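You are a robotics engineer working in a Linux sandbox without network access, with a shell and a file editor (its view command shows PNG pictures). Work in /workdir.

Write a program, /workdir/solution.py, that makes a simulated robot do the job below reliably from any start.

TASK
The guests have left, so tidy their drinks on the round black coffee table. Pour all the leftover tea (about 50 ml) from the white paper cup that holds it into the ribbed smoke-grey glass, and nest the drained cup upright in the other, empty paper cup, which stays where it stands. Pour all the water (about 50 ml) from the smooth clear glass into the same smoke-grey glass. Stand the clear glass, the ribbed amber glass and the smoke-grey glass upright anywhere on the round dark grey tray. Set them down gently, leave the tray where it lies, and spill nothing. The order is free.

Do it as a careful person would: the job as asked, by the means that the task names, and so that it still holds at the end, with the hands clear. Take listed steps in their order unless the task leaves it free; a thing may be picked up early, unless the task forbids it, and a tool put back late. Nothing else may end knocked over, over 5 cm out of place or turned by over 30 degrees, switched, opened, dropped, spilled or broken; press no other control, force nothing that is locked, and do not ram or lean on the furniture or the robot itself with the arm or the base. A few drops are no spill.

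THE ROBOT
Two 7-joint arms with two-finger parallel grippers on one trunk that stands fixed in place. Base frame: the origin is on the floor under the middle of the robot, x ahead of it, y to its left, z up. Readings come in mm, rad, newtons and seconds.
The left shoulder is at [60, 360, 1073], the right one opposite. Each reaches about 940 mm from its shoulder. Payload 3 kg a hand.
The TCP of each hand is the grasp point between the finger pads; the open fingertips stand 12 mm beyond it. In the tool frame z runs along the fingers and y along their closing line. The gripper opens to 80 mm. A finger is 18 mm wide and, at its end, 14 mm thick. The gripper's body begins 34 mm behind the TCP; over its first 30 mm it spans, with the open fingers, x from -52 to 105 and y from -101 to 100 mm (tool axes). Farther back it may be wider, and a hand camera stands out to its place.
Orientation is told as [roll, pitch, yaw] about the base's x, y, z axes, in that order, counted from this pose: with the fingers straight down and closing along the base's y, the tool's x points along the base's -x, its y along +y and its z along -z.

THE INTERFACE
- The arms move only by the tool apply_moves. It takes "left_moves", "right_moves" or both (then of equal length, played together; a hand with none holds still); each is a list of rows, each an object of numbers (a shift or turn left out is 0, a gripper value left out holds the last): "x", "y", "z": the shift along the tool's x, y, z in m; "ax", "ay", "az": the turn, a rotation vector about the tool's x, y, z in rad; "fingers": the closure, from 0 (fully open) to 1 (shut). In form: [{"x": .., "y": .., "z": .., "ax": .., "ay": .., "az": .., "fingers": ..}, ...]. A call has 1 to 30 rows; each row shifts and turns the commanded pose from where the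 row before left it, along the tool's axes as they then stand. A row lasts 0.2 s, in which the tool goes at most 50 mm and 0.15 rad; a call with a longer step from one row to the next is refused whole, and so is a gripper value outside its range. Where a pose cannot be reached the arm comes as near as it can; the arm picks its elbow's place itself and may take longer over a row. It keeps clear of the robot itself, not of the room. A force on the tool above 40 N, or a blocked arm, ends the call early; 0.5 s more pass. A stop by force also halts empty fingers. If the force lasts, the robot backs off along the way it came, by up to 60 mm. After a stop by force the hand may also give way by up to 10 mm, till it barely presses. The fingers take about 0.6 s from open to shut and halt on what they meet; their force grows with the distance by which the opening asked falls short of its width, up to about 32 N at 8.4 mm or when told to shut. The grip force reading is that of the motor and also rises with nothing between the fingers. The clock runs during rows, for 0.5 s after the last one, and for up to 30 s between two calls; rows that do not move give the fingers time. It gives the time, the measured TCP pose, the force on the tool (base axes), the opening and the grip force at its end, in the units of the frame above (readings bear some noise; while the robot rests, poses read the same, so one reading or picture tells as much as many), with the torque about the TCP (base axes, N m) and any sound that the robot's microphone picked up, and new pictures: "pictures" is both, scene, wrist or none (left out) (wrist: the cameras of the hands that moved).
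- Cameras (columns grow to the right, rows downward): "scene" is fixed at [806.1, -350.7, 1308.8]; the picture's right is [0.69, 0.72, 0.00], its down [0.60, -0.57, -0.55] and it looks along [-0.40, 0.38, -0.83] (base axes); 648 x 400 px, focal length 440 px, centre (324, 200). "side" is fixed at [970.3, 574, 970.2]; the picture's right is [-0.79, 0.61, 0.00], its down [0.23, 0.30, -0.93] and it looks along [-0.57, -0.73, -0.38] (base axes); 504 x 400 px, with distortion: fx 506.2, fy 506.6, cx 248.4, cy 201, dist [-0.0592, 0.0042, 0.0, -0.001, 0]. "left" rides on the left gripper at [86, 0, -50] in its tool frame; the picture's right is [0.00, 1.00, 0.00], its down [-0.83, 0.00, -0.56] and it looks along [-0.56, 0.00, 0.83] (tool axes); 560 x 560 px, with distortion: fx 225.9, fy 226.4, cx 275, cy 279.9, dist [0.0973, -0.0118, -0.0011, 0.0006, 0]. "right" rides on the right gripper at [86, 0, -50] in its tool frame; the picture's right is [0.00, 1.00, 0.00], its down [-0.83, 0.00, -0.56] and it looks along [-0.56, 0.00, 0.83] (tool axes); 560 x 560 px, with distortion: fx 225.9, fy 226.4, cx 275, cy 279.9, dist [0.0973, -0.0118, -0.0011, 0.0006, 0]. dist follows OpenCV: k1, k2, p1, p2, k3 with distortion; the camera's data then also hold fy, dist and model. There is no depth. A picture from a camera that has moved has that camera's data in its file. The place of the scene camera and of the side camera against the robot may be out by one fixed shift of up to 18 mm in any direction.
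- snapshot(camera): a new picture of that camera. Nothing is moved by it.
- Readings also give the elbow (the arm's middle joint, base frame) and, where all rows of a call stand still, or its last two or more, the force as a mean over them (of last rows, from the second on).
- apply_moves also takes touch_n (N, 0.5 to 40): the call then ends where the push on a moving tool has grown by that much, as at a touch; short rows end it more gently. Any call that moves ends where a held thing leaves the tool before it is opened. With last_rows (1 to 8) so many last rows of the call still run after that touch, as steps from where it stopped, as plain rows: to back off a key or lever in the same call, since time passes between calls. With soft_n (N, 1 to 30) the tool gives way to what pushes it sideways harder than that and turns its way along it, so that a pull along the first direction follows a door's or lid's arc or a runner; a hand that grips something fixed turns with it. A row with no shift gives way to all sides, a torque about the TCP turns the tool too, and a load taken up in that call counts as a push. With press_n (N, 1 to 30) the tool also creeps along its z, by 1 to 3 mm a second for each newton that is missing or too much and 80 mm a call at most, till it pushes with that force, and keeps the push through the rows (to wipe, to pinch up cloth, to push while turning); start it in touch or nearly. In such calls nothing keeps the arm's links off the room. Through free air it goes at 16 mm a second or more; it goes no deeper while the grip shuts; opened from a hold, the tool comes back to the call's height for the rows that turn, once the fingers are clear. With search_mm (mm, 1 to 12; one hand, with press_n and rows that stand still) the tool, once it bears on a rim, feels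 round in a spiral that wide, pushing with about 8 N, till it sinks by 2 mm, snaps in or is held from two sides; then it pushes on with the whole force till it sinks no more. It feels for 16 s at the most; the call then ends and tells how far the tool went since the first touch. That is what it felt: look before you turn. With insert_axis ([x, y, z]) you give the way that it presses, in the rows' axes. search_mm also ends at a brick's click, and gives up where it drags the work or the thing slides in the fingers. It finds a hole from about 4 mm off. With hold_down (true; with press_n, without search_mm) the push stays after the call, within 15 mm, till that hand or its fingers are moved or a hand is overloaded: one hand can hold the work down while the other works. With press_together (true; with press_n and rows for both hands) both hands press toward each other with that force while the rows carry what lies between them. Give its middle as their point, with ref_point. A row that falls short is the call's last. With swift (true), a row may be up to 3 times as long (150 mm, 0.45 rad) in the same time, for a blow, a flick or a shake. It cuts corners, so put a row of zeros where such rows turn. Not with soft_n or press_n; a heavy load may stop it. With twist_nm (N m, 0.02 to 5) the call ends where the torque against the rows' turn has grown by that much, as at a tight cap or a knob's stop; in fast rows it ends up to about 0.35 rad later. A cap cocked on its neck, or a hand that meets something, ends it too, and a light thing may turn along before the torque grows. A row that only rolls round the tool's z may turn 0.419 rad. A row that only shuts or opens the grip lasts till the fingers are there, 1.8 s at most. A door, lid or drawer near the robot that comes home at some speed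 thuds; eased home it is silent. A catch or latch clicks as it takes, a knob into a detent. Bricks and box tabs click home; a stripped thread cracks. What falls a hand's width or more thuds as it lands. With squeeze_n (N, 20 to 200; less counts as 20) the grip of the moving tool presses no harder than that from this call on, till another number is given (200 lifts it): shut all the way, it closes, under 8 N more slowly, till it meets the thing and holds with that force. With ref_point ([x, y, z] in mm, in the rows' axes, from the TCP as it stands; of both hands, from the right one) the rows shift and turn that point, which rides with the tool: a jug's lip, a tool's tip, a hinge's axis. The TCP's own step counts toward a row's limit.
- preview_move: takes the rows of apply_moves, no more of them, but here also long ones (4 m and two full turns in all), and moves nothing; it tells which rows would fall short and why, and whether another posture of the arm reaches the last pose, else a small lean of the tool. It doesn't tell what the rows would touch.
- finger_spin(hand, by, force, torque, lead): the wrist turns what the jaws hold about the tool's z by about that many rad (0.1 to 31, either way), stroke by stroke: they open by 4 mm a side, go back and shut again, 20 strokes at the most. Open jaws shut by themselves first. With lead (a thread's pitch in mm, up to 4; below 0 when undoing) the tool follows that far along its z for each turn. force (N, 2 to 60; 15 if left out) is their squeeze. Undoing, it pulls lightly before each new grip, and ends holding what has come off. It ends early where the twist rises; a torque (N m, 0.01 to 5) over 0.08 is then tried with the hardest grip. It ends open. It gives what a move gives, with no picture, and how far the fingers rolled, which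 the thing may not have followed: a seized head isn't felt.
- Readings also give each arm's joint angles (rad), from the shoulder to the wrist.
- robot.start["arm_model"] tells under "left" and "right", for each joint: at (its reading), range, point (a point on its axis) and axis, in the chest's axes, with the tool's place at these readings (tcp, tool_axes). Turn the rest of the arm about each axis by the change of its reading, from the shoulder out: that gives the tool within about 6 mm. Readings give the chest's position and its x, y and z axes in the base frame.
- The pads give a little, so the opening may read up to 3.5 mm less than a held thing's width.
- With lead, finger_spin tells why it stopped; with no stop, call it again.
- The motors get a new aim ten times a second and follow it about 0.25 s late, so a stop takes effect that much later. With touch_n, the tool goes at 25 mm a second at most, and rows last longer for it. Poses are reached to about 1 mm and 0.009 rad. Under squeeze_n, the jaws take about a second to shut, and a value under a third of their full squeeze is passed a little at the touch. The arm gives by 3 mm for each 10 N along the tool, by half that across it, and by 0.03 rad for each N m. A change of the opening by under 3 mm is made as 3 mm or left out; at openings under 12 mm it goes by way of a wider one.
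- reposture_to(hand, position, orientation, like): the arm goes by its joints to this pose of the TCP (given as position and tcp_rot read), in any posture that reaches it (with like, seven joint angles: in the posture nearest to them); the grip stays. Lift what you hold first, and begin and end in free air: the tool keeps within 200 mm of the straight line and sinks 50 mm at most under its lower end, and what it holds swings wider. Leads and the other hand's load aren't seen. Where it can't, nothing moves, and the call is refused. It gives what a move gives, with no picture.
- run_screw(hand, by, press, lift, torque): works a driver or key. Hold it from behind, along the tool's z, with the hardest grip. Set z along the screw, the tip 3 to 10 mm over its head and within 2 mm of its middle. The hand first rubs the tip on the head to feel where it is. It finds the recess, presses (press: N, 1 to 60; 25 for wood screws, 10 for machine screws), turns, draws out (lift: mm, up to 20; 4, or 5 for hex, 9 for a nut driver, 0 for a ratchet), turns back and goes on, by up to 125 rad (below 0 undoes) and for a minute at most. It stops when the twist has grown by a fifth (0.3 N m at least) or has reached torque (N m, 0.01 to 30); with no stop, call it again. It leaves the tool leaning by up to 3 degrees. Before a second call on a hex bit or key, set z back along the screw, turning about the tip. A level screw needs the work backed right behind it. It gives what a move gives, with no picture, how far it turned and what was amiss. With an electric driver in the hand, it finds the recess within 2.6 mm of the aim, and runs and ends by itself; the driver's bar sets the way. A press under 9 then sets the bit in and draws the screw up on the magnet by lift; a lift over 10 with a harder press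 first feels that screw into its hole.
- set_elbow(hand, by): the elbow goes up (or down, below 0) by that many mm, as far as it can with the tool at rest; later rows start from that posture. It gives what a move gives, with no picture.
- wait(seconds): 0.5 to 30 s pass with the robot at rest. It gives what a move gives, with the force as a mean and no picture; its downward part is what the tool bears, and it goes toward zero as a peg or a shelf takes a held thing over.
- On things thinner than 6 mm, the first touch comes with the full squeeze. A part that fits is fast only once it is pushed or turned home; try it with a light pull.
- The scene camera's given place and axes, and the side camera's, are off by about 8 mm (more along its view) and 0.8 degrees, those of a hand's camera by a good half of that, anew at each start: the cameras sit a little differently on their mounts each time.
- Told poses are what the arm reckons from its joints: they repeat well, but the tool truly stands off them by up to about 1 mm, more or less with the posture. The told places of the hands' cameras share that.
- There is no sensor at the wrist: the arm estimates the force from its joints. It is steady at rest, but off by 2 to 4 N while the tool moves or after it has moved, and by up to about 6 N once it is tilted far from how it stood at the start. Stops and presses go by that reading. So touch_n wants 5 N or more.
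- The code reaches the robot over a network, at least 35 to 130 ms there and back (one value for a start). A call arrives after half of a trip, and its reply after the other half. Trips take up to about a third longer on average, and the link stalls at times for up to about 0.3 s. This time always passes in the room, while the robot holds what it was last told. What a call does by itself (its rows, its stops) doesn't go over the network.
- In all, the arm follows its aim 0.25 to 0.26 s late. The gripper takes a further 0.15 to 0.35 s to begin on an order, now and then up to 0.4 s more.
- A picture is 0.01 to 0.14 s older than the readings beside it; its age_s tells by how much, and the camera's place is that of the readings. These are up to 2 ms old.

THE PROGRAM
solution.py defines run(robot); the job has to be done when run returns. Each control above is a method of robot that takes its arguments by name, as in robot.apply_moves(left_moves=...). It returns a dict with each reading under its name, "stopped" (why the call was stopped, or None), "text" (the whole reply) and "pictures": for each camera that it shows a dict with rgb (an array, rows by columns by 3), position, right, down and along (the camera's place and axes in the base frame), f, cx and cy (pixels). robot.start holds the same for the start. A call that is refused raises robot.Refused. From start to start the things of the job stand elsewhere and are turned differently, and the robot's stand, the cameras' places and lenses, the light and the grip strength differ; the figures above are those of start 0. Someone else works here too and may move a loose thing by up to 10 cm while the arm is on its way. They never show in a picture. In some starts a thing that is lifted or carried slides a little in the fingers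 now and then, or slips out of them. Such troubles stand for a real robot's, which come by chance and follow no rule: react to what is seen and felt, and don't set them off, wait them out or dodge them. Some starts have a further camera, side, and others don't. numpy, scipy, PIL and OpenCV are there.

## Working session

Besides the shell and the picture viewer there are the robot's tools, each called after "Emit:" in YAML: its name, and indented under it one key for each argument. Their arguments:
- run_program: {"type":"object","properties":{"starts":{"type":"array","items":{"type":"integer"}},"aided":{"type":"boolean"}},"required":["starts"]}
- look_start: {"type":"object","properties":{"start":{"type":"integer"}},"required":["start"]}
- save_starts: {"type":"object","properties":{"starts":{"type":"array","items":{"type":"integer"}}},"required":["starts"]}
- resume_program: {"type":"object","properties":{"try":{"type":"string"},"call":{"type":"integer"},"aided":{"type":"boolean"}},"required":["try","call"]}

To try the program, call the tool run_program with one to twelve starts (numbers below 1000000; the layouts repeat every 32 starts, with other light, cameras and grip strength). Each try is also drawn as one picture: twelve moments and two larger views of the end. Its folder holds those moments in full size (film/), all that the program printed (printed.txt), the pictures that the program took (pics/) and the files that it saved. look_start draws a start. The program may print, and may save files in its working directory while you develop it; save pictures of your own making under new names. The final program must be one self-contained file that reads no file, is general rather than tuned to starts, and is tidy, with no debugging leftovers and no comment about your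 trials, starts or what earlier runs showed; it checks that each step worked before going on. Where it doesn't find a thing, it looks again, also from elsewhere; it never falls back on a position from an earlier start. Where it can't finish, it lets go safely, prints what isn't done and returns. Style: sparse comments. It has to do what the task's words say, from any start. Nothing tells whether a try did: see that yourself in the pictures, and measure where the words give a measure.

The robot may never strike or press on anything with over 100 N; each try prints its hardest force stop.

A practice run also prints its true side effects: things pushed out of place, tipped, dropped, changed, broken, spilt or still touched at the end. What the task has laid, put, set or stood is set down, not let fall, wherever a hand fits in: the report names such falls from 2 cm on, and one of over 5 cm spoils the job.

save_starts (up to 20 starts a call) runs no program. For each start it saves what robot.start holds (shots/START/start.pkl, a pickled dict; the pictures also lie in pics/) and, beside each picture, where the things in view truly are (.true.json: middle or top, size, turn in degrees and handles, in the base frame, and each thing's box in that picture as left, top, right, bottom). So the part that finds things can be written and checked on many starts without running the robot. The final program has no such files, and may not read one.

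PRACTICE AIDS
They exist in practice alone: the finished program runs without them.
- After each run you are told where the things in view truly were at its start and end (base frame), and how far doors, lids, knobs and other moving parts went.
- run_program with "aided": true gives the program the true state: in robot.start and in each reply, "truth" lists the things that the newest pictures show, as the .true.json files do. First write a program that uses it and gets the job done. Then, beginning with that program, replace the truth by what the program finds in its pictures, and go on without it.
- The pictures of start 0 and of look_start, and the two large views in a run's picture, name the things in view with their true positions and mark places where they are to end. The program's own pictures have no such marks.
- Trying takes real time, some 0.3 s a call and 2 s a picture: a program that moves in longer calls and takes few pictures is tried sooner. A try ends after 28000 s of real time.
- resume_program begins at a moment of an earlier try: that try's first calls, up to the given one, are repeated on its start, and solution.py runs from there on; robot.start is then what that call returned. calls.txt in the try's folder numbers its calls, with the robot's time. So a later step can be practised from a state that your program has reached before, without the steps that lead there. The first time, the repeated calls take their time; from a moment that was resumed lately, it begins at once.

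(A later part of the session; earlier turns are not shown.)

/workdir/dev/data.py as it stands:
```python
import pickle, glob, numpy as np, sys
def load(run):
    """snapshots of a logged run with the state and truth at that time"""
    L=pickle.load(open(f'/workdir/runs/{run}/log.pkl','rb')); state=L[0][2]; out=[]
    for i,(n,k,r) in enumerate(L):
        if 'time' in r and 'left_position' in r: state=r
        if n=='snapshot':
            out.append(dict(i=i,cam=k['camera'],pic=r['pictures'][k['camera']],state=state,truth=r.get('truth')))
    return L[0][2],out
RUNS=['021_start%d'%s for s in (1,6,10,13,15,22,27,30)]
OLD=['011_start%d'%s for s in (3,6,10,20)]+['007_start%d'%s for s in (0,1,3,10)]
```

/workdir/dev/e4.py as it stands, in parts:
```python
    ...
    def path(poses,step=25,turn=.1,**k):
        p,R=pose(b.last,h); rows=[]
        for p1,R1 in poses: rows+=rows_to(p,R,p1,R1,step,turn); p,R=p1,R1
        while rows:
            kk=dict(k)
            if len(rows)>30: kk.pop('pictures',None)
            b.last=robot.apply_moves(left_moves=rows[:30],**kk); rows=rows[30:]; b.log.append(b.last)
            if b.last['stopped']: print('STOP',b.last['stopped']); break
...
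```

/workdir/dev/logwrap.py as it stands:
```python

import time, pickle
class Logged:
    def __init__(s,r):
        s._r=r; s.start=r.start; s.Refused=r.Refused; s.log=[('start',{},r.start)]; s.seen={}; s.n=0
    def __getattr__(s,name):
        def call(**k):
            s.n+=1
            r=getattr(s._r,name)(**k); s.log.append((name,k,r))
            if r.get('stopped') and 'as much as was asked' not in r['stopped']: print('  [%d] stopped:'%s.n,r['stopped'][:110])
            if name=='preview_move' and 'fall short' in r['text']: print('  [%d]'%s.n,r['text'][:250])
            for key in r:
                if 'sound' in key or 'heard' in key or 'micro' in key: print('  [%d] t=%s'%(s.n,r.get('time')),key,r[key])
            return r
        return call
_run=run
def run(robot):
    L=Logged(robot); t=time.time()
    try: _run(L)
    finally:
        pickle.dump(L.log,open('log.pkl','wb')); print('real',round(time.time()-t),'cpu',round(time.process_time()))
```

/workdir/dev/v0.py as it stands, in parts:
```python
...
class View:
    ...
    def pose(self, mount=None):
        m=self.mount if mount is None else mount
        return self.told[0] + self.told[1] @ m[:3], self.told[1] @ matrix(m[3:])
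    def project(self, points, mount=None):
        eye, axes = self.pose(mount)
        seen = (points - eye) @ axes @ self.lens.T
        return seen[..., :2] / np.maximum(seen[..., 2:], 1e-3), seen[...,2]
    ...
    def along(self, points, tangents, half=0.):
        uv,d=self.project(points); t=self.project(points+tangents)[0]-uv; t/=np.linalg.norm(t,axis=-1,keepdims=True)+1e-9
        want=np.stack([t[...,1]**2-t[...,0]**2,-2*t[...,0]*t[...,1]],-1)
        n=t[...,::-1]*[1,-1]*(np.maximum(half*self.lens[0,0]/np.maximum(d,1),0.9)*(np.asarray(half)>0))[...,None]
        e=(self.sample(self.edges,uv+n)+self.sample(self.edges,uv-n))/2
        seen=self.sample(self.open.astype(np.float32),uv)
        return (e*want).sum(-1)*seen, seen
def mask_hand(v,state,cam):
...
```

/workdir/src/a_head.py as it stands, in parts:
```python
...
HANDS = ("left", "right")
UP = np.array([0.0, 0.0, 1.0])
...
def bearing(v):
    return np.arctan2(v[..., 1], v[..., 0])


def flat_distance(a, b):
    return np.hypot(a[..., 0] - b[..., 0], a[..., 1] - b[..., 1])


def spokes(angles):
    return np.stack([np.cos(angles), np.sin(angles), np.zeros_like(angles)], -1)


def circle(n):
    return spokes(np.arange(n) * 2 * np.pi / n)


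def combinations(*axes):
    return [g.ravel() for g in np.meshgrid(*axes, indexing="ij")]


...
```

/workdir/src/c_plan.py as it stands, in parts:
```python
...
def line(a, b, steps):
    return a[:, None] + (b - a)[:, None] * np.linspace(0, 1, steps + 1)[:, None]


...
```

View /workdir/dev/m.png

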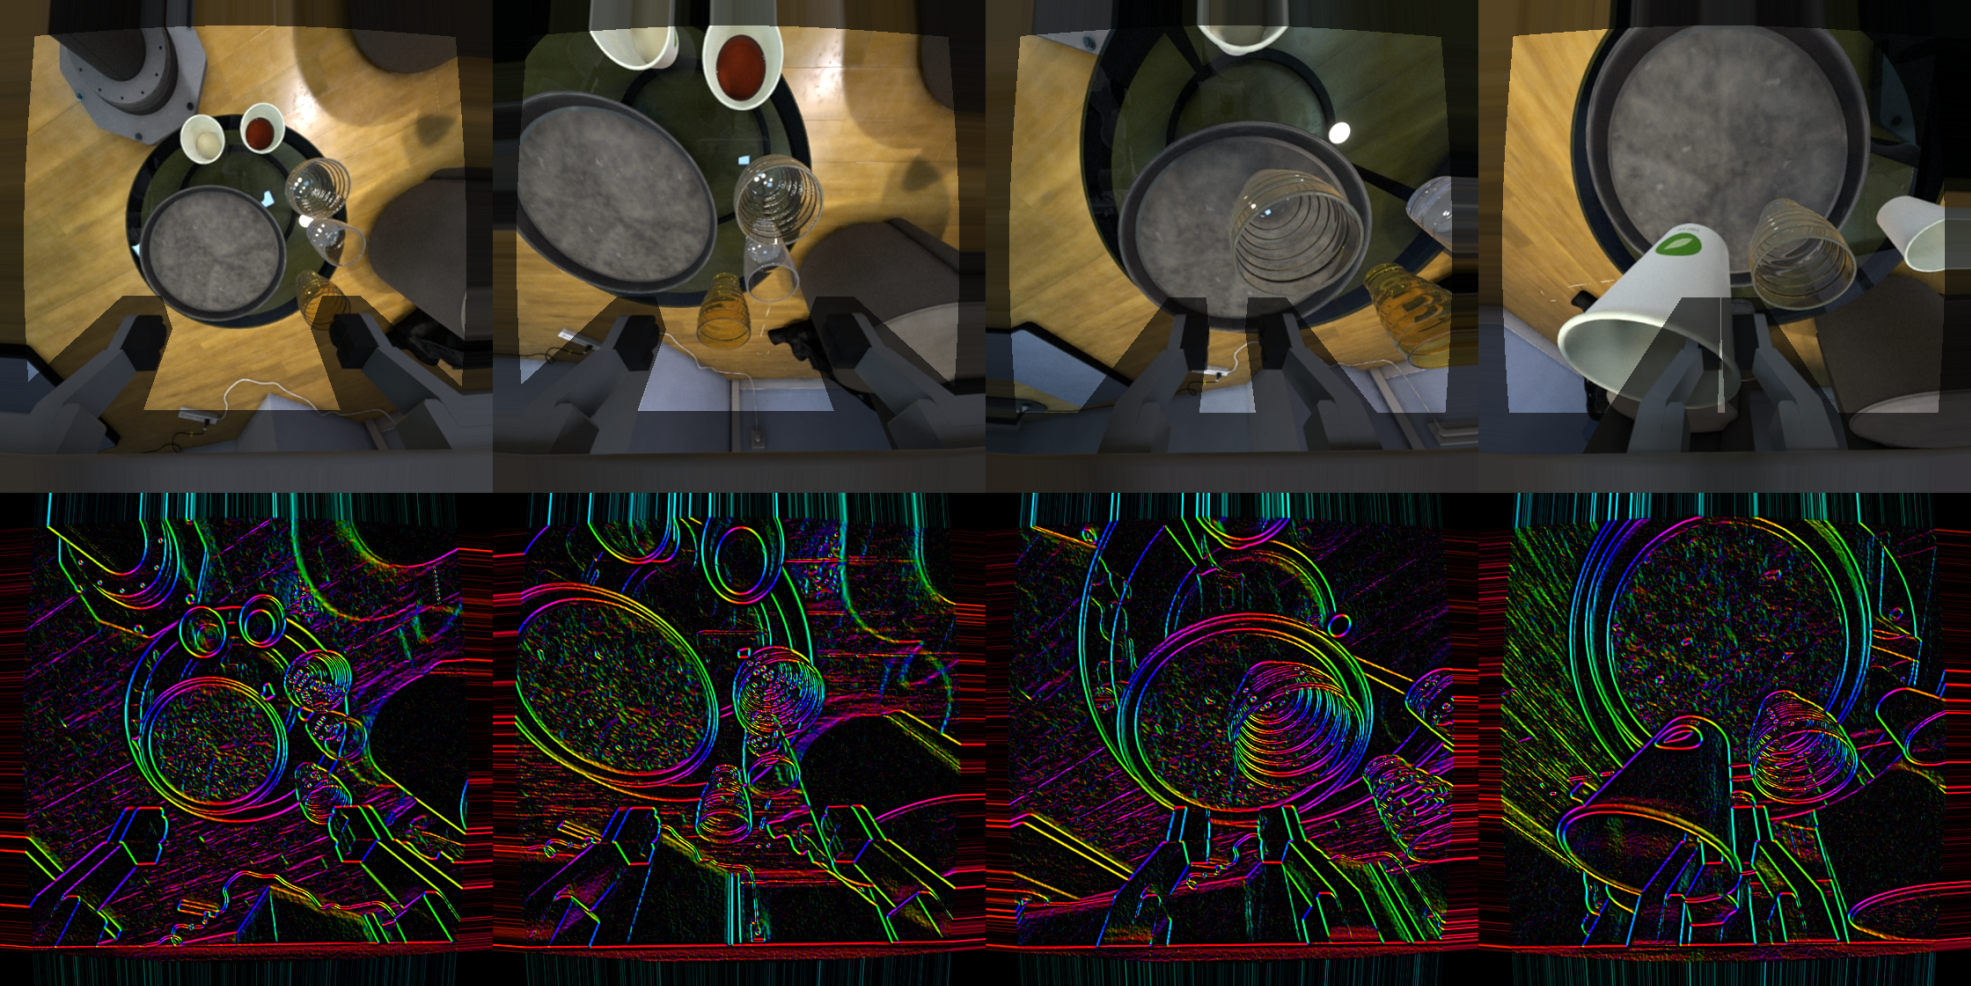

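```bash
cd /workdir; cat > dev/t4.py <<'E'
import sys; sys.path.insert(0,'/workdir/dev')
from data import *
from scipy.optimize import least_squares, minimize
exec(open('/workdir/dev/v0.py').read())
np.set_printoptions(precision=2,suppress=True,linewidth=200)
RIM={'cup':(31.8,76.8,1.2),'clear':(35,117,1.2),'smoked':(44.3,121,1.2),'amber':(44.3,121,1.2),'tray':(163,22,2)}
def standing(s):
    out=[]; held=[np.array(s['state'][h+'_position']) for h in HANDS if s['state'][h+'_grasp_force']>5]
    cups=[t for t in s['truth'] if 'cup' in t['name']]
    for t in s['truth']:
        k=next((k for k in RIM if k in t['name']),None); c=np.array(t['centre'])
        if not k or any(np.linalg.norm(c-p)<80 for p in held): continue
        if k=='cup' and any(0<u['centre'][2]-c[2]<40 for u in cups): continue
        out.append((k,np.r_[c[:2],t['foot_top_z'][0]]))
    return out
def ring(v,feet,r,z,half,n=64):
    c=circle(n); sc,seen=v.along(feet[...,None,:]+c*r+z*UP,np.cross(UP,c),half)
    return sc.sum(-1)/np.maximum(seen.sum(-1),n/2),seen.mean(-1)
def views(run):
    st,S=load(run); out={}
    for s in S:
        v=View(s['pic']); mask_hand(v,s['state'],s['cam']); v.things=standing(s); v.s=s
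        v.holding=s['cam'] in HANDS and s['state'][s['cam']+'_grasp_force']>5
        out.setdefault(s['cam'],[]).append(v)
    return out
if __name__=='__main__':
  M={}
  for run in RUNS+OLD[:4]:
    for cam,V in views(run).items():
        V=[v for v in V if not v.holding]; m=np.zeros(6)
        for reach,step in ((16 if cam in HANDS else 30,1.),(3,.25)):
            obs=[]; g=np.arange(-reach,reach+.01,step); G=np.c_[np.array(combinations(g,g)).T,np.zeros(len(g)**2)]
            for v in V:
                v.mount=m
                for k,f in v.things:
                    if k in('smoked','amber') and reach>5: continue
                    if ring(v,f[None],*RIM[k])[1][0]<0.7 or v.project(f)[1]>1300: continue
                    sc=ring(v,f+G,*RIM[k])[0]; i=sc.argmax(); top=RIM[k][1]*UP
                    obs.append((v,f+top,v.project(f+G[i]+top)[0],sc[i]))
            def res(x): return np.r_[np.concatenate([(v.project(f,x)[0]-uv) for v,f,uv,w in obs]),x[:3]/8,x[3:]/0.015]
            r=least_squares(res,m,loss='cauchy',x_scale=[1,1,1,.003,.003,.003]); m=r.x
        e=np.linalg.norm(r.fun[:-6].reshape(-1,2),axis=1)
        print(run,cam,len(obs),m[:3],np.degrees(m[3:]),np.percentile(e,[50,90])); M[run,cam]=m
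  pickle.dump(M,open('/workdir/dev/mounts.pkl','wb'))
E
time python3 dev/t4.py
```

```text
021_start1 left 71 [3.79 2.85 4.43] [-0.05 -0.13 -0.02] [1.03 2.85]
021_start1 scene 16 [  1.16   2.19 -23.04] [-0.08 -0.22 -0.1 ] [0.36 0.73]
021_start1 right 27 [-2.6  -2.87 -3.45] [ 0.27 -0.06  0.11] [0.93 1.81]
021_start6 right 58 [-1.77 -1.01  4.33] [ 0.   -0.13 -0.02] [0.89 3.42]
021_start6 scene 16 [  3.12 -12.    -4.35] [ 0.13 -0.21 -0.02] [0.44 0.93]
021_start6 left 36 [-0.39 -0.28 -2.11] [0.19 0.06 0.31] [1.04 2.72]
021_start10 left 58 [-4.79  4.7  -3.73] [-0.06 -0.05 -0.46] [0.57 1.36]
021_start10 scene 17 [ 4.51 10.5  -9.25] [-0.56 -0.51  0.68] [0.54 0.92]
021_start10 right 31 [ 2.14 -2.68 -3.29] [0.63 0.51 0.42] [0.89 1.51]
021_start13 left 71 [-1.53 -0.28  5.02] [-0.04  0.09  0.33] [1.19 3.17]
021_start13 scene 11 [ 3.75 -5.21  6.44] [ 0.09  0.84 -0.02] [0.63 0.89]
021_start15 left 75 [-2.54 -2.51  4.59] [0.07 0.23 0.08] [1.04 2.94]
021_start15 scene 11 [ 1.26 -3.85  4.83] [ 0.01 -0.27  0.01] [0.33 0.92]
021_start22 right 63 [ 0.46 -3.21  1.75] [ 0.27 -0.03 -0.12] [0.99 3.57]
021_start22 scene 16 [ 0.48 -5.25 -2.42] [-0.16 -0.25 -0.65] [0.63 0.81]
021_start22 left 23 [ 2.56  2.31 -5.52] [0.2  0.44 0.17] [0.87 1.69]
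021_start27 right 68 [ 1.44  3.35 -4.28] [-0.04 -0.21 -0.02] [1.02 3.12]
021_start27 scene 16 [ -3.33 -13.63  -0.73] [-0.02  0.67 -0.16] [0.5  0.83]
021_start27 left 25 [-0.19 -3.96  2.58] [-0.05  0.53 -0.1 ] [0.9  1.64]
021_start30 right 57 [-3.76 -0.64  5.52] [-0.13  0.49  0.37] [0.99 2.73]
021_start30 scene 17 [-0.54 -6.67 -2.95] [0.38 0.27 0.05] [0.47 1.14]
021_start30 left 39 [-4.93 -4.17 -6.53] [-0.21  0.19  0.03] [0.82 2.83]
011_start3 right 54 [-3.82  0.58  8.13] [ 0.01 -0.14  0.09] [1.02 2.49]
011_start3 scene 42 [-14.05 -19.58  -0.35] [-1.31  0.43  0.57] [0.52 0.98]
011_start6 right 40 [-1.39 -1.59  4.9 ] [-0.07 -0.19 -0.04] [0.85 2.2 ]
011_start6 scene 48 [  1.42 -14.55  -6.94] [-0.01 -0.07 -0.05] [0.39 1.13]
011_start6 left 47 [ 0.55 -1.26 -2.43] [ 0.11 -0.09  0.42] [1.12 2.82]
011_start10 left 46 [-4.37  4.95 -3.17] [-0.04 -0.16 -0.38] [0.64 1.52]
011_start10 scene 48 [ 2.09 11.06 -8.86] [-0.53 -0.37  0.71] [0.37 1.2 ]
011_start10 right 29 [ 6.16 -2.73 -2.52] [ 0.66 -0.1   0.27] [0.8  2.61]
011_start20 right 50 [ 1.7  -2.44 -0.33] [ 0.06  0.22 -0.8 ] [0.86 2.49]
011_start20 scene 42 [ 1.81 -2.89  5.95] [ 0.47 -0.09 -1.31] [0.42 1.6 ]
real	1m23.925s
user	1m22.957s
sys	0m6.070s
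```

```bash
cd /workdir; cat > dev/t5.py <<'E'
import sys; sys.path.insert(0,'/workdir/dev')
from t4 import *
M=pickle.load(open('/workdir/dev/mounts.pkl','rb'))
R={'cup':(np.arange(15,40,.5),np.arange(-6,90,.5)),'clear':(np.arange(18,43,.5),np.arange(-6,130,.5)),'ribbed':(np.arange(20,52,.5),np.arange(-6,132,.5)),'tray':(np.arange(135,175,.5),np.arange(-8,36,.5))}
acc={k:[0,0,0] for k in R}
for run in RUNS:
    for cam,V in views(run).items():
        if cam=='scene': continue
        for v in V:
            if v.holding: continue
            v.mount=M[run,cam]; eye=v.pose()[0]
            for k,f in v.things:
                K='ribbed' if k in('smoked','amber') else k
                if np.linalg.norm(eye-f-100*UP)>(260 if k!='tray' else 400) or ring(v,f[None],*RIM[k])[1][0]<0.6: continue
                r,z=np.meshgrid(*R[K]); c=circle(48)
                P=f+c*r[...,None,None]+z[...,None,None]*UP
                sc,seen=v.along(P.reshape(-1,48,3),np.cross(UP,c))
                # silhouettes
                a0=bearing(eye-f); d=flat_distance(eye,f)
                slope={'cup':0.12+0*z,'clear':np.where(z<35,.17,0),'ribbed':np.interp(z,[0,15,60,85,122],[.05,.2,.22,0.03,0]),'tray':.3+0*z}[K]
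                cs=(r+slope*(eye[2]-f[2]-z))/d; ok=np.abs(cs)<.9; da=np.arccos(np.clip(cs,-1,1))[...,None]*[1,-1]; sp=spokes(a0+da)
                s2,seen2=v.along((f+sp*r[...,None,None]+z[...,None,None]*UP).reshape(-1,2,3),(sp*slope[...,None,None]+UP).reshape(-1,2,3))
                acc[K][0]+=sc.mean(-1).reshape(r.shape); acc[K][1]+=s2.mean(-1).reshape(r.shape)*ok; acc[K][2]+=1
pickle.dump((R,acc),open('/workdir/dev/acc.pkl','wb'))
E
time python3 dev/t5.py; cat > dev/t6.py <<'E'
import pickle,numpy as np,cv2
R,acc=pickle.load(open('/workdir/dev/acc.pkl','rb')); ims=[]
for k in R:
    r,z=R[k]
    for j in (0,1):
        if k=='tray' and j: continue
        a=acc[k][j]/acc[k][2]; im=cv2.applyColorMap(np.clip(a/a.max()*255,0,255).astype(np.uint8),cv2.COLORMAP_INFERNO)
        im=cv2.resize(im[::-1],None,fx=4,fy=4,interpolation=cv2.INTER_NEAREST); H=im.shape[0]
        for zz in range(0,int(z[-1]),10): y=int(H-(zz-z[0])*8-2); cv2.line(im,(0,y),(8,y),(0,255,0)); cv2.putText(im,str(zz),(10,y+4),0,.4,(0,255,0))
        for rr in range(int(r[0]//5*5+5),int(r[-1]),5): x=int((rr-r[0])*8+2); cv2.line(im,(x,0),(x,8),(0,255,0)); cv2.putText(im,str(rr),(x-8,20),0,.4,(0,255,0))
        ims.append(np.pad(im,((1110-H,0),(0,6),(0,0)))); print(k,j,acc[k][2],a.max().round(2))
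cv2.imwrite('/workdir/dev/m.png',np.hstack(ims))
E
python3 dev/t6.py
```

```text
cup 0 79 1.19
cup 1 79 1.22
clear 0 40 1.0
clear 1 40 1.49
ribbed 0 72 0.75
ribbed 1 72 1.34
tray 0 126 1.24
real	1m29.421s
user	1m24.744s
sys	0m9.995s
```

View /workdir/dev/m.png

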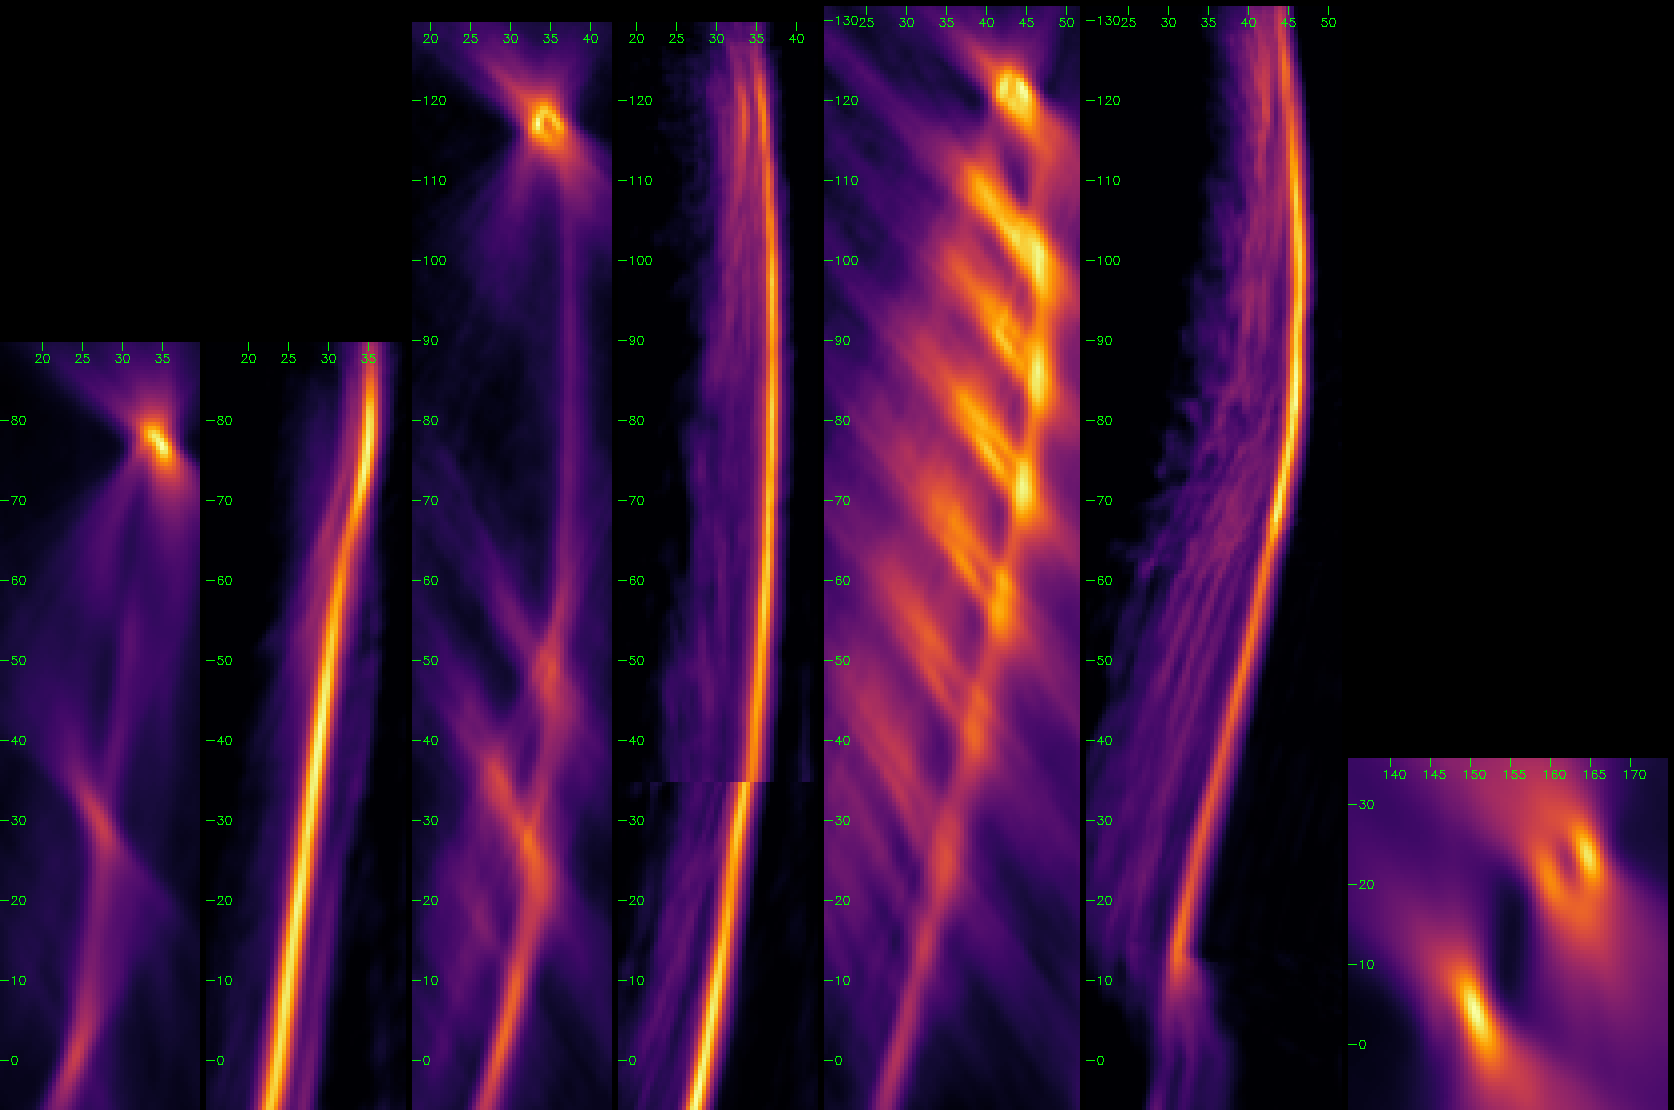

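```bash
cd /workdir; python3 - <<'E'
import pickle,glob,numpy as np
for r in sorted(glob.glob('runs/007*/log.pkl')+glob.glob('runs/0[12]*/log.pkl')):
    L=pickle.load(open(r,'rb')); prev={}; tcp=[]
    for i,e in enumerate(L):
        x=e[-1]
        if 'left_position' in x: tcp=[np.array(x[h+'_position']) for h in ('left','right')]
        for t in x.get('truth',[]):
            c=np.array(t['centre']); n=t['name']; old=prev.setdefault(n,[])
            if old and min(np.linalg.norm(c-o) for o in old)>6 and min(np.linalg.norm(c-p) for p in tcp)>110 and i>0 and not ('cup' in n and len(old)<2): print(r,i,n,c,old[-1])
            old.append(c)
            if 'table' in n: tb=t
print(tb)
E
```

```text
{'name': 'round coffee table', 'centre': [553.0, -28.0, 212.0], 'size': [505.0, 505.0, 425.0], 'yaw': 180.0, 'tilt': 0, 'foot_top_z': [0.0, 425.0]}
```

```bash
cd /workdir && cat dev/build.sh && wc -l src/* dev/*.py && cat src/a_head.py src/b_kin.py
```

```text
#!/bin/bash
cd /workdir
case $1 in
truth) cat src/a_head.py src/b_kin.py src/c_plan.py dev/eyes_truth.py src/e_motion.py src/f_job.py dev/logwrap.py > solution.py;;
log) cat src/[a-f]_*.py dev/logwrap.py > solution.py;;
final) cat src/[a-f]_*.py > solution.py;;
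esac
python3 -m py_compile solution.py
  106 src/a_head.py
  159 src/b_kin.py
  203 src/c_plan.py
  107 src/e_motion.py
  259 src/f_job.py
   32 dev/base.py
   17 dev/camlib.py
   11 dev/data.py
   16 dev/e1.py
   46 dev/e2.py
    9 dev/e3.py
   42 dev/e4.py
   15 dev/e5.py
   26 dev/e6.py
   30 dev/e7.py
   11 dev/e8.py
   30 dev/e9.py
   24 dev/eyes_truth.py
   15 dev/hold.py
   14 dev/jtest.py
   27 dev/kin0.py
   21 dev/logwrap.py
   13 dev/mont.py
   28 dev/ptest.py
   14 dev/t2.py
   10 dev/t3.py
   44 dev/t4.py
   24 dev/t5.py
   12 dev/t6.py
   13 dev/tile.py
    9 dev/trace.py
   41 dev/v0.py
 1428 total
"""Pour two drinks into the smoked glass, nest the paper cups, stand the glasses on the tray.

Lengths are in mm, angles in rad, places in the robot's base frame.
"""
from dataclasses import dataclass, field, replace

import cv2
import numpy as np
from scipy import ndimage
from scipy.spatial.transform import Rotation

HANDS = ("left", "right")
UP = np.array([0.0, 0.0, 1.0])
FINGERS_DOWN = np.diag([-1.0, 1.0, -1.0])
TABLE_Z = 425.0
TRAY_FLOOR = 4.0
TRAY_INNER = 143.0
NEST_RISE = 24.0


@dataclass(frozen=True, eq=False)
class Shape:
    """A body of revolution: outer radii at heights over its foot, and the wall under its rim."""
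    heights: tuple
    radii: tuple
    wall_radius: float = 0.0
    flare: float = 0.0

    @property
    def height(self):
        return self.heights[-1]

    @property
    def rim(self):
        return self.radii[-1]

    def radius(self, z):
        return np.interp(z, self.heights, self.radii)


CUP = Shape((0, 78), (23.5, 33), 27.2, np.radians(6))
CLEAR = Shape((0, 35, 118), (30, 36, 36.3), 34.0)
RIBBED = Shape((0, 15, 60, 85, 122), (29, 30, 43, 46, 45.5), 43.7)
TRAY = Shape((0, 24), (158, 165))
SHAPES = {"tray": TRAY, "tea cup": CUP, "empty cup": CUP, "clear glass": CLEAR,
          "smoked glass": RIBBED, "amber glass": RIBBED}


def turn(axis, angle):
    """Rotation matrices about a coordinate axis, for angles of any array shape."""
    angle = np.asarray(angle, float)
    i, j = (axis + 1) % 3, (axis + 2) % 3
    m = np.zeros(angle.shape + (3, 3))
    m[..., axis, axis] = 1
    m[..., i, i] = m[..., j, j] = np.cos(angle)
    m[..., j, i] = np.sin(angle)
    m[..., i, j] = -m[..., j, i]
    return m


def apply(m, v):
    return (m @ np.asarray(v, float)[..., None])[..., 0]


def rotvec(m):
    return Rotation.from_matrix(m).as_rotvec()


def matrix(v):
    return Rotation.from_rotvec(v).as_matrix()


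def wrap(angle):
    return (angle + np.pi) % (2 * np.pi) - np.pi


def bearing(v):
    return np.arctan2(v[..., 1], v[..., 0])


def flat_distance(a, b):
    return np.hypot(a[..., 0] - b[..., 0], a[..., 1] - b[..., 1])


def spokes(angles):
    return np.stack([np.cos(angles), np.sin(angles), np.zeros_like(angles)], -1)


def circle(n):
    return spokes(np.arange(n) * 2 * np.pi / n)


def combinations(*axes):
    return [g.ravel() for g in np.meshgrid(*axes, indexing="ij")]


def tool_turn(heading, lean):
    """Tool axes with the fingers leaning from straight down toward a heading."""
    return turn(2, heading) @ turn(1, -np.asarray(lean)) @ FINGERS_DOWN


def tool_pose(reply, hand):
    rpy = Rotation.from_euler("xyz", reply[hand + "_tcp_rot"]).as_matrix()
    return np.array(reply[hand + "_position"], float), rpy @ FINGERS_DOWN


# ---------------------------------------------------------------- kinematics

class Arm:
    """Kinematics of one arm, for many postures at once."""

    def __init__(self, start, hand):
        model = start["arm_model"][hand]
        chest, origin = np.array(start["chest axes"]).T, np.array(start["chest position"])
        self.hand = hand
        self.zero = np.array(model["at"])
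        self.low, self.high = np.array(model["range"]).T
        self.points = np.array(model["point"]) @ chest.T + origin
        axes = np.array(model["axis"]) @ chest.T
        self.axes = axes / np.linalg.norm(axes, axis=1, keepdims=True)
        self.skew = np.cross(np.eye(3), self.axes[:, None])
        self.tcp = chest @ model["tcp"] + origin
        self.tool = matrix(rotvec(chest @ np.array(model["tool_axes"]).T))
        self.shoulder = self.points[0]
        self.side = np.sign(self.shoulder[1])

    def forward(self, q):
        """TCP, tool axes, and the joints' points and axes."""
        d = (q - self.zero)[..., None, None]
        steps = np.eye(3) + np.sin(d) * self.skew + (1 - np.cos(d)) * (self.skew @ self.skew)
        links = np.diff(np.vstack([self.points, self.tcp]), axis=0)
        points, axes = np.empty((2,) + q.shape + (3,))
        p, rot = self.points[0], np.eye(3)
        for i in range(7):
            rot = rot @ steps[:, i]
            points[:, i], axes[:, i] = p, rot @ self.axes[i]
            p = p + rot @ links[i]
        return p, rot @ self.tool, points, axes

    def step(self, q, p, rot):
        """Toward a pose by the least joint motion, as the arm itself chooses it."""
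        now, now_rot, points, axes = self.forward(q)
        error = np.hstack([(p - now) / 1000, np.cross(now_rot, rot, axis=1).sum(2) / 2])
        jac = np.concatenate([np.cross(axes, now[:, None] - points) / 1000, axes], 2)
        dq = least_motion(jac, error)
        pinned = (q >= self.high) & (dq > 0) | (q <= self.low) & (dq < 0)
        some = pinned.any(1)
        dq[some] = least_motion(jac[some] * ~pinned[some, :, None], error[some])
        return np.clip(q + dq / np.maximum(1, np.abs(dq).max(1, keepdims=True) / 0.5), self.low, self.high)

    def reaches(self, q, p, rot):
        now, now_rot = self.forward(q)[:2]
        return (np.linalg.norm(now - p, axis=1) < 2) & (np.abs(now_rot - rot).max((1, 2)) < 0.02)

    def solve(self, p, rot, swivel):
        """Elbow-up postures for poses, with the elbow swung aside by about `swivel`."""
        q = np.tile([0, 0.9, 0, 1.9, 0, 0.5, 0], (len(p), 1))
        q[:, 0] = (bearing(p - 207 * rot[:, :, 2] - self.shoulder) - 0.8 * swivel) * self.axes[0, 2]
        q[:, 2] = swivel * self.axes[0, 2]
        gap = self.forward(q)[1].transpose(0, 2, 1) @ rot
        sense = self.axes[6] @ self.tool[:, 2]
        roll = sense * np.arctan2(gap[:, 1, 0] - gap[:, 0, 1], gap[:, 0, 0] + gap[:, 1, 1])
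        middle = (self.low[6] + self.high[6]) / 2
        q[:, 6] = middle + wrap(roll - middle)
        for _ in range(12):
            q = self.step(q, p, rot)
        return q, self.reaches(q, p, rot)

    def follow(self, q, p, rot):
        """Postures along paths of poses (paths by steps) and the strain of each path."""
        postures = np.repeat(q[:, None], p.shape[1], 1)
        live = np.arange(len(q))
        for k in range(p.shape[1]):
            for _ in range(3):
                q = self.step(q, p[live, k], rot[live, k])
            postures[live, k] = q
            good = self.reaches(q, p[live, k], rot[live, k]) & (q[:, 3] > 0.55)
            live, q = live[good], q[good]
        moves = np.abs(np.diff(postures, axis=1)).max(2, initial=0)
        slack = self.slack(postures).min(1)
        strain = 2 * shortfall(slack, 0.35) + 4 * shortfall(slack, 0.05) + 0.1 * moves.sum(1)
        strain += 3 * shortfall(postures[..., 3].min(1) - 0.45, 0.6)
        strain += 5 * np.maximum(moves.max(1, initial=0) - 0.35, 0)
        strain[~np.isin(np.arange(len(strain)), live)] = np.inf
        return postures, strain

    def slack(self, q):
        return np.minimum(q - self.low, self.high - q).min(-1)

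    def balls(self, q):
        """Centres and radii of balls that cover the wrist and the forearm."""
        p, rot, points, axes = self.forward(q)
        elbow, wrist, z = points[:, 3], points[:, 5], rot[:, :, 2]
        centres = [p - 125 * z, p - 175 * z, p - 225 * z, wrist,
                   wrist + 75 * axes[:, 5], wrist - 75 * axes[:, 5]]
        centres += [wrist + s * (elbow - wrist) for s in (0.25, 0.5, 0.75, 1)]
        return np.stack(centres, 1), np.array([62, 50, 50, 58, 54, 54, 85, 70, 70, 85.0])


def least_motion(jac, error):
    return apply(jac, np.linalg.solve(jac.transpose(0, 2, 1) @ jac + 1e-4 * np.eye(6), error[..., None])[..., 0])


def shortfall(value, ample):
    """0 from `ample` on, rising to 1 where nothing is left."""
    return np.clip(1 - value / ample, 0, None) ** 2


# ---------------------------------------------------------------- collisions

PALM = np.array([(x, y, z) for x, z in ((21, -34), (0, -34), (-21, -34), (32, -60), (-32, -60))
                 for y in np.linspace(-102, 102, 11)])
CAMERA_BOX = np.array([(x, y, z) for x, z in ((72, -38), (97, -33), (107, -62), (60, -75))
                       for y in (-16, 0, 16)])


def finger_points(opening):
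    return np.array([(x, side * (opening / 2 + y), z) for x in (-10, 10) for side in (-1, 1)
                     for y, z in ((0, 12), (14, 12), (17, -10), (26, -30))])


def skin_points(shape):
    levels = np.linspace(0, shape.height, 4)
    return np.vstack([circle(12) * shape.radius(z) + z * UP for z in levels])


def box_gap(a, b):
    return np.hypot(np.maximum(a, 0), np.maximum(b, 0)) + np.minimum(np.maximum(a, b), 0)


def gap_to_things(points, things, radii=0.0):
    """Least distance from each path's points to the standing things."""
    radii = np.broadcast_to(radii, points.shape[:-1])
    gaps = np.full(points.shape[:-1], 99.0)
    low = points[..., 2] - radii < TABLE_Z + 160
    near = points[low]
    least = np.full(len(near), 199.0)
    for name, foot in things.items():
        shape = SHAPES[name]
        rho, z = flat_distance(near, foot), near[:, 2] - foot[2]
        aside = rho - shape.radius(z)
        if shape is TRAY:
            aside = np.maximum(aside, TRAY_INNER - rho)
        least = np.minimum(least, box_gap(aside, z - shape.height))
    gaps[low] = least - radii[low]
    return gaps.reshape(len(points), -1).min(1)


def gap_to_fixtures(points, radii=0.0):
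    """Least distance from each path's points to the table and the robot's own stand."""
    x, y, z = np.moveaxis(points, -1, 0)
    plate = box_gap(box_gap(x - 170, np.abs(y) - 505), np.abs(z - 710) - 35)
    pillars = box_gap(np.hypot(x - 60, np.abs(y) - 360) - 95, np.abs(z - 910) - 200)
    gaps = np.minimum(z - TABLE_Z - TRAY_FLOOR, np.minimum(plate, pillars) - 15) - radii
    return gaps.reshape(len(points), -1).min(1)


def placed(points, p, rot):
    return points @ np.swapaxes(rot, -1, -2) + p[..., None, :]


def gap_cost(gap, least=4.0, ample=22.0):
    return np.where(gap < least, np.inf, 4 * shortfall(gap - least, ample - least))
```

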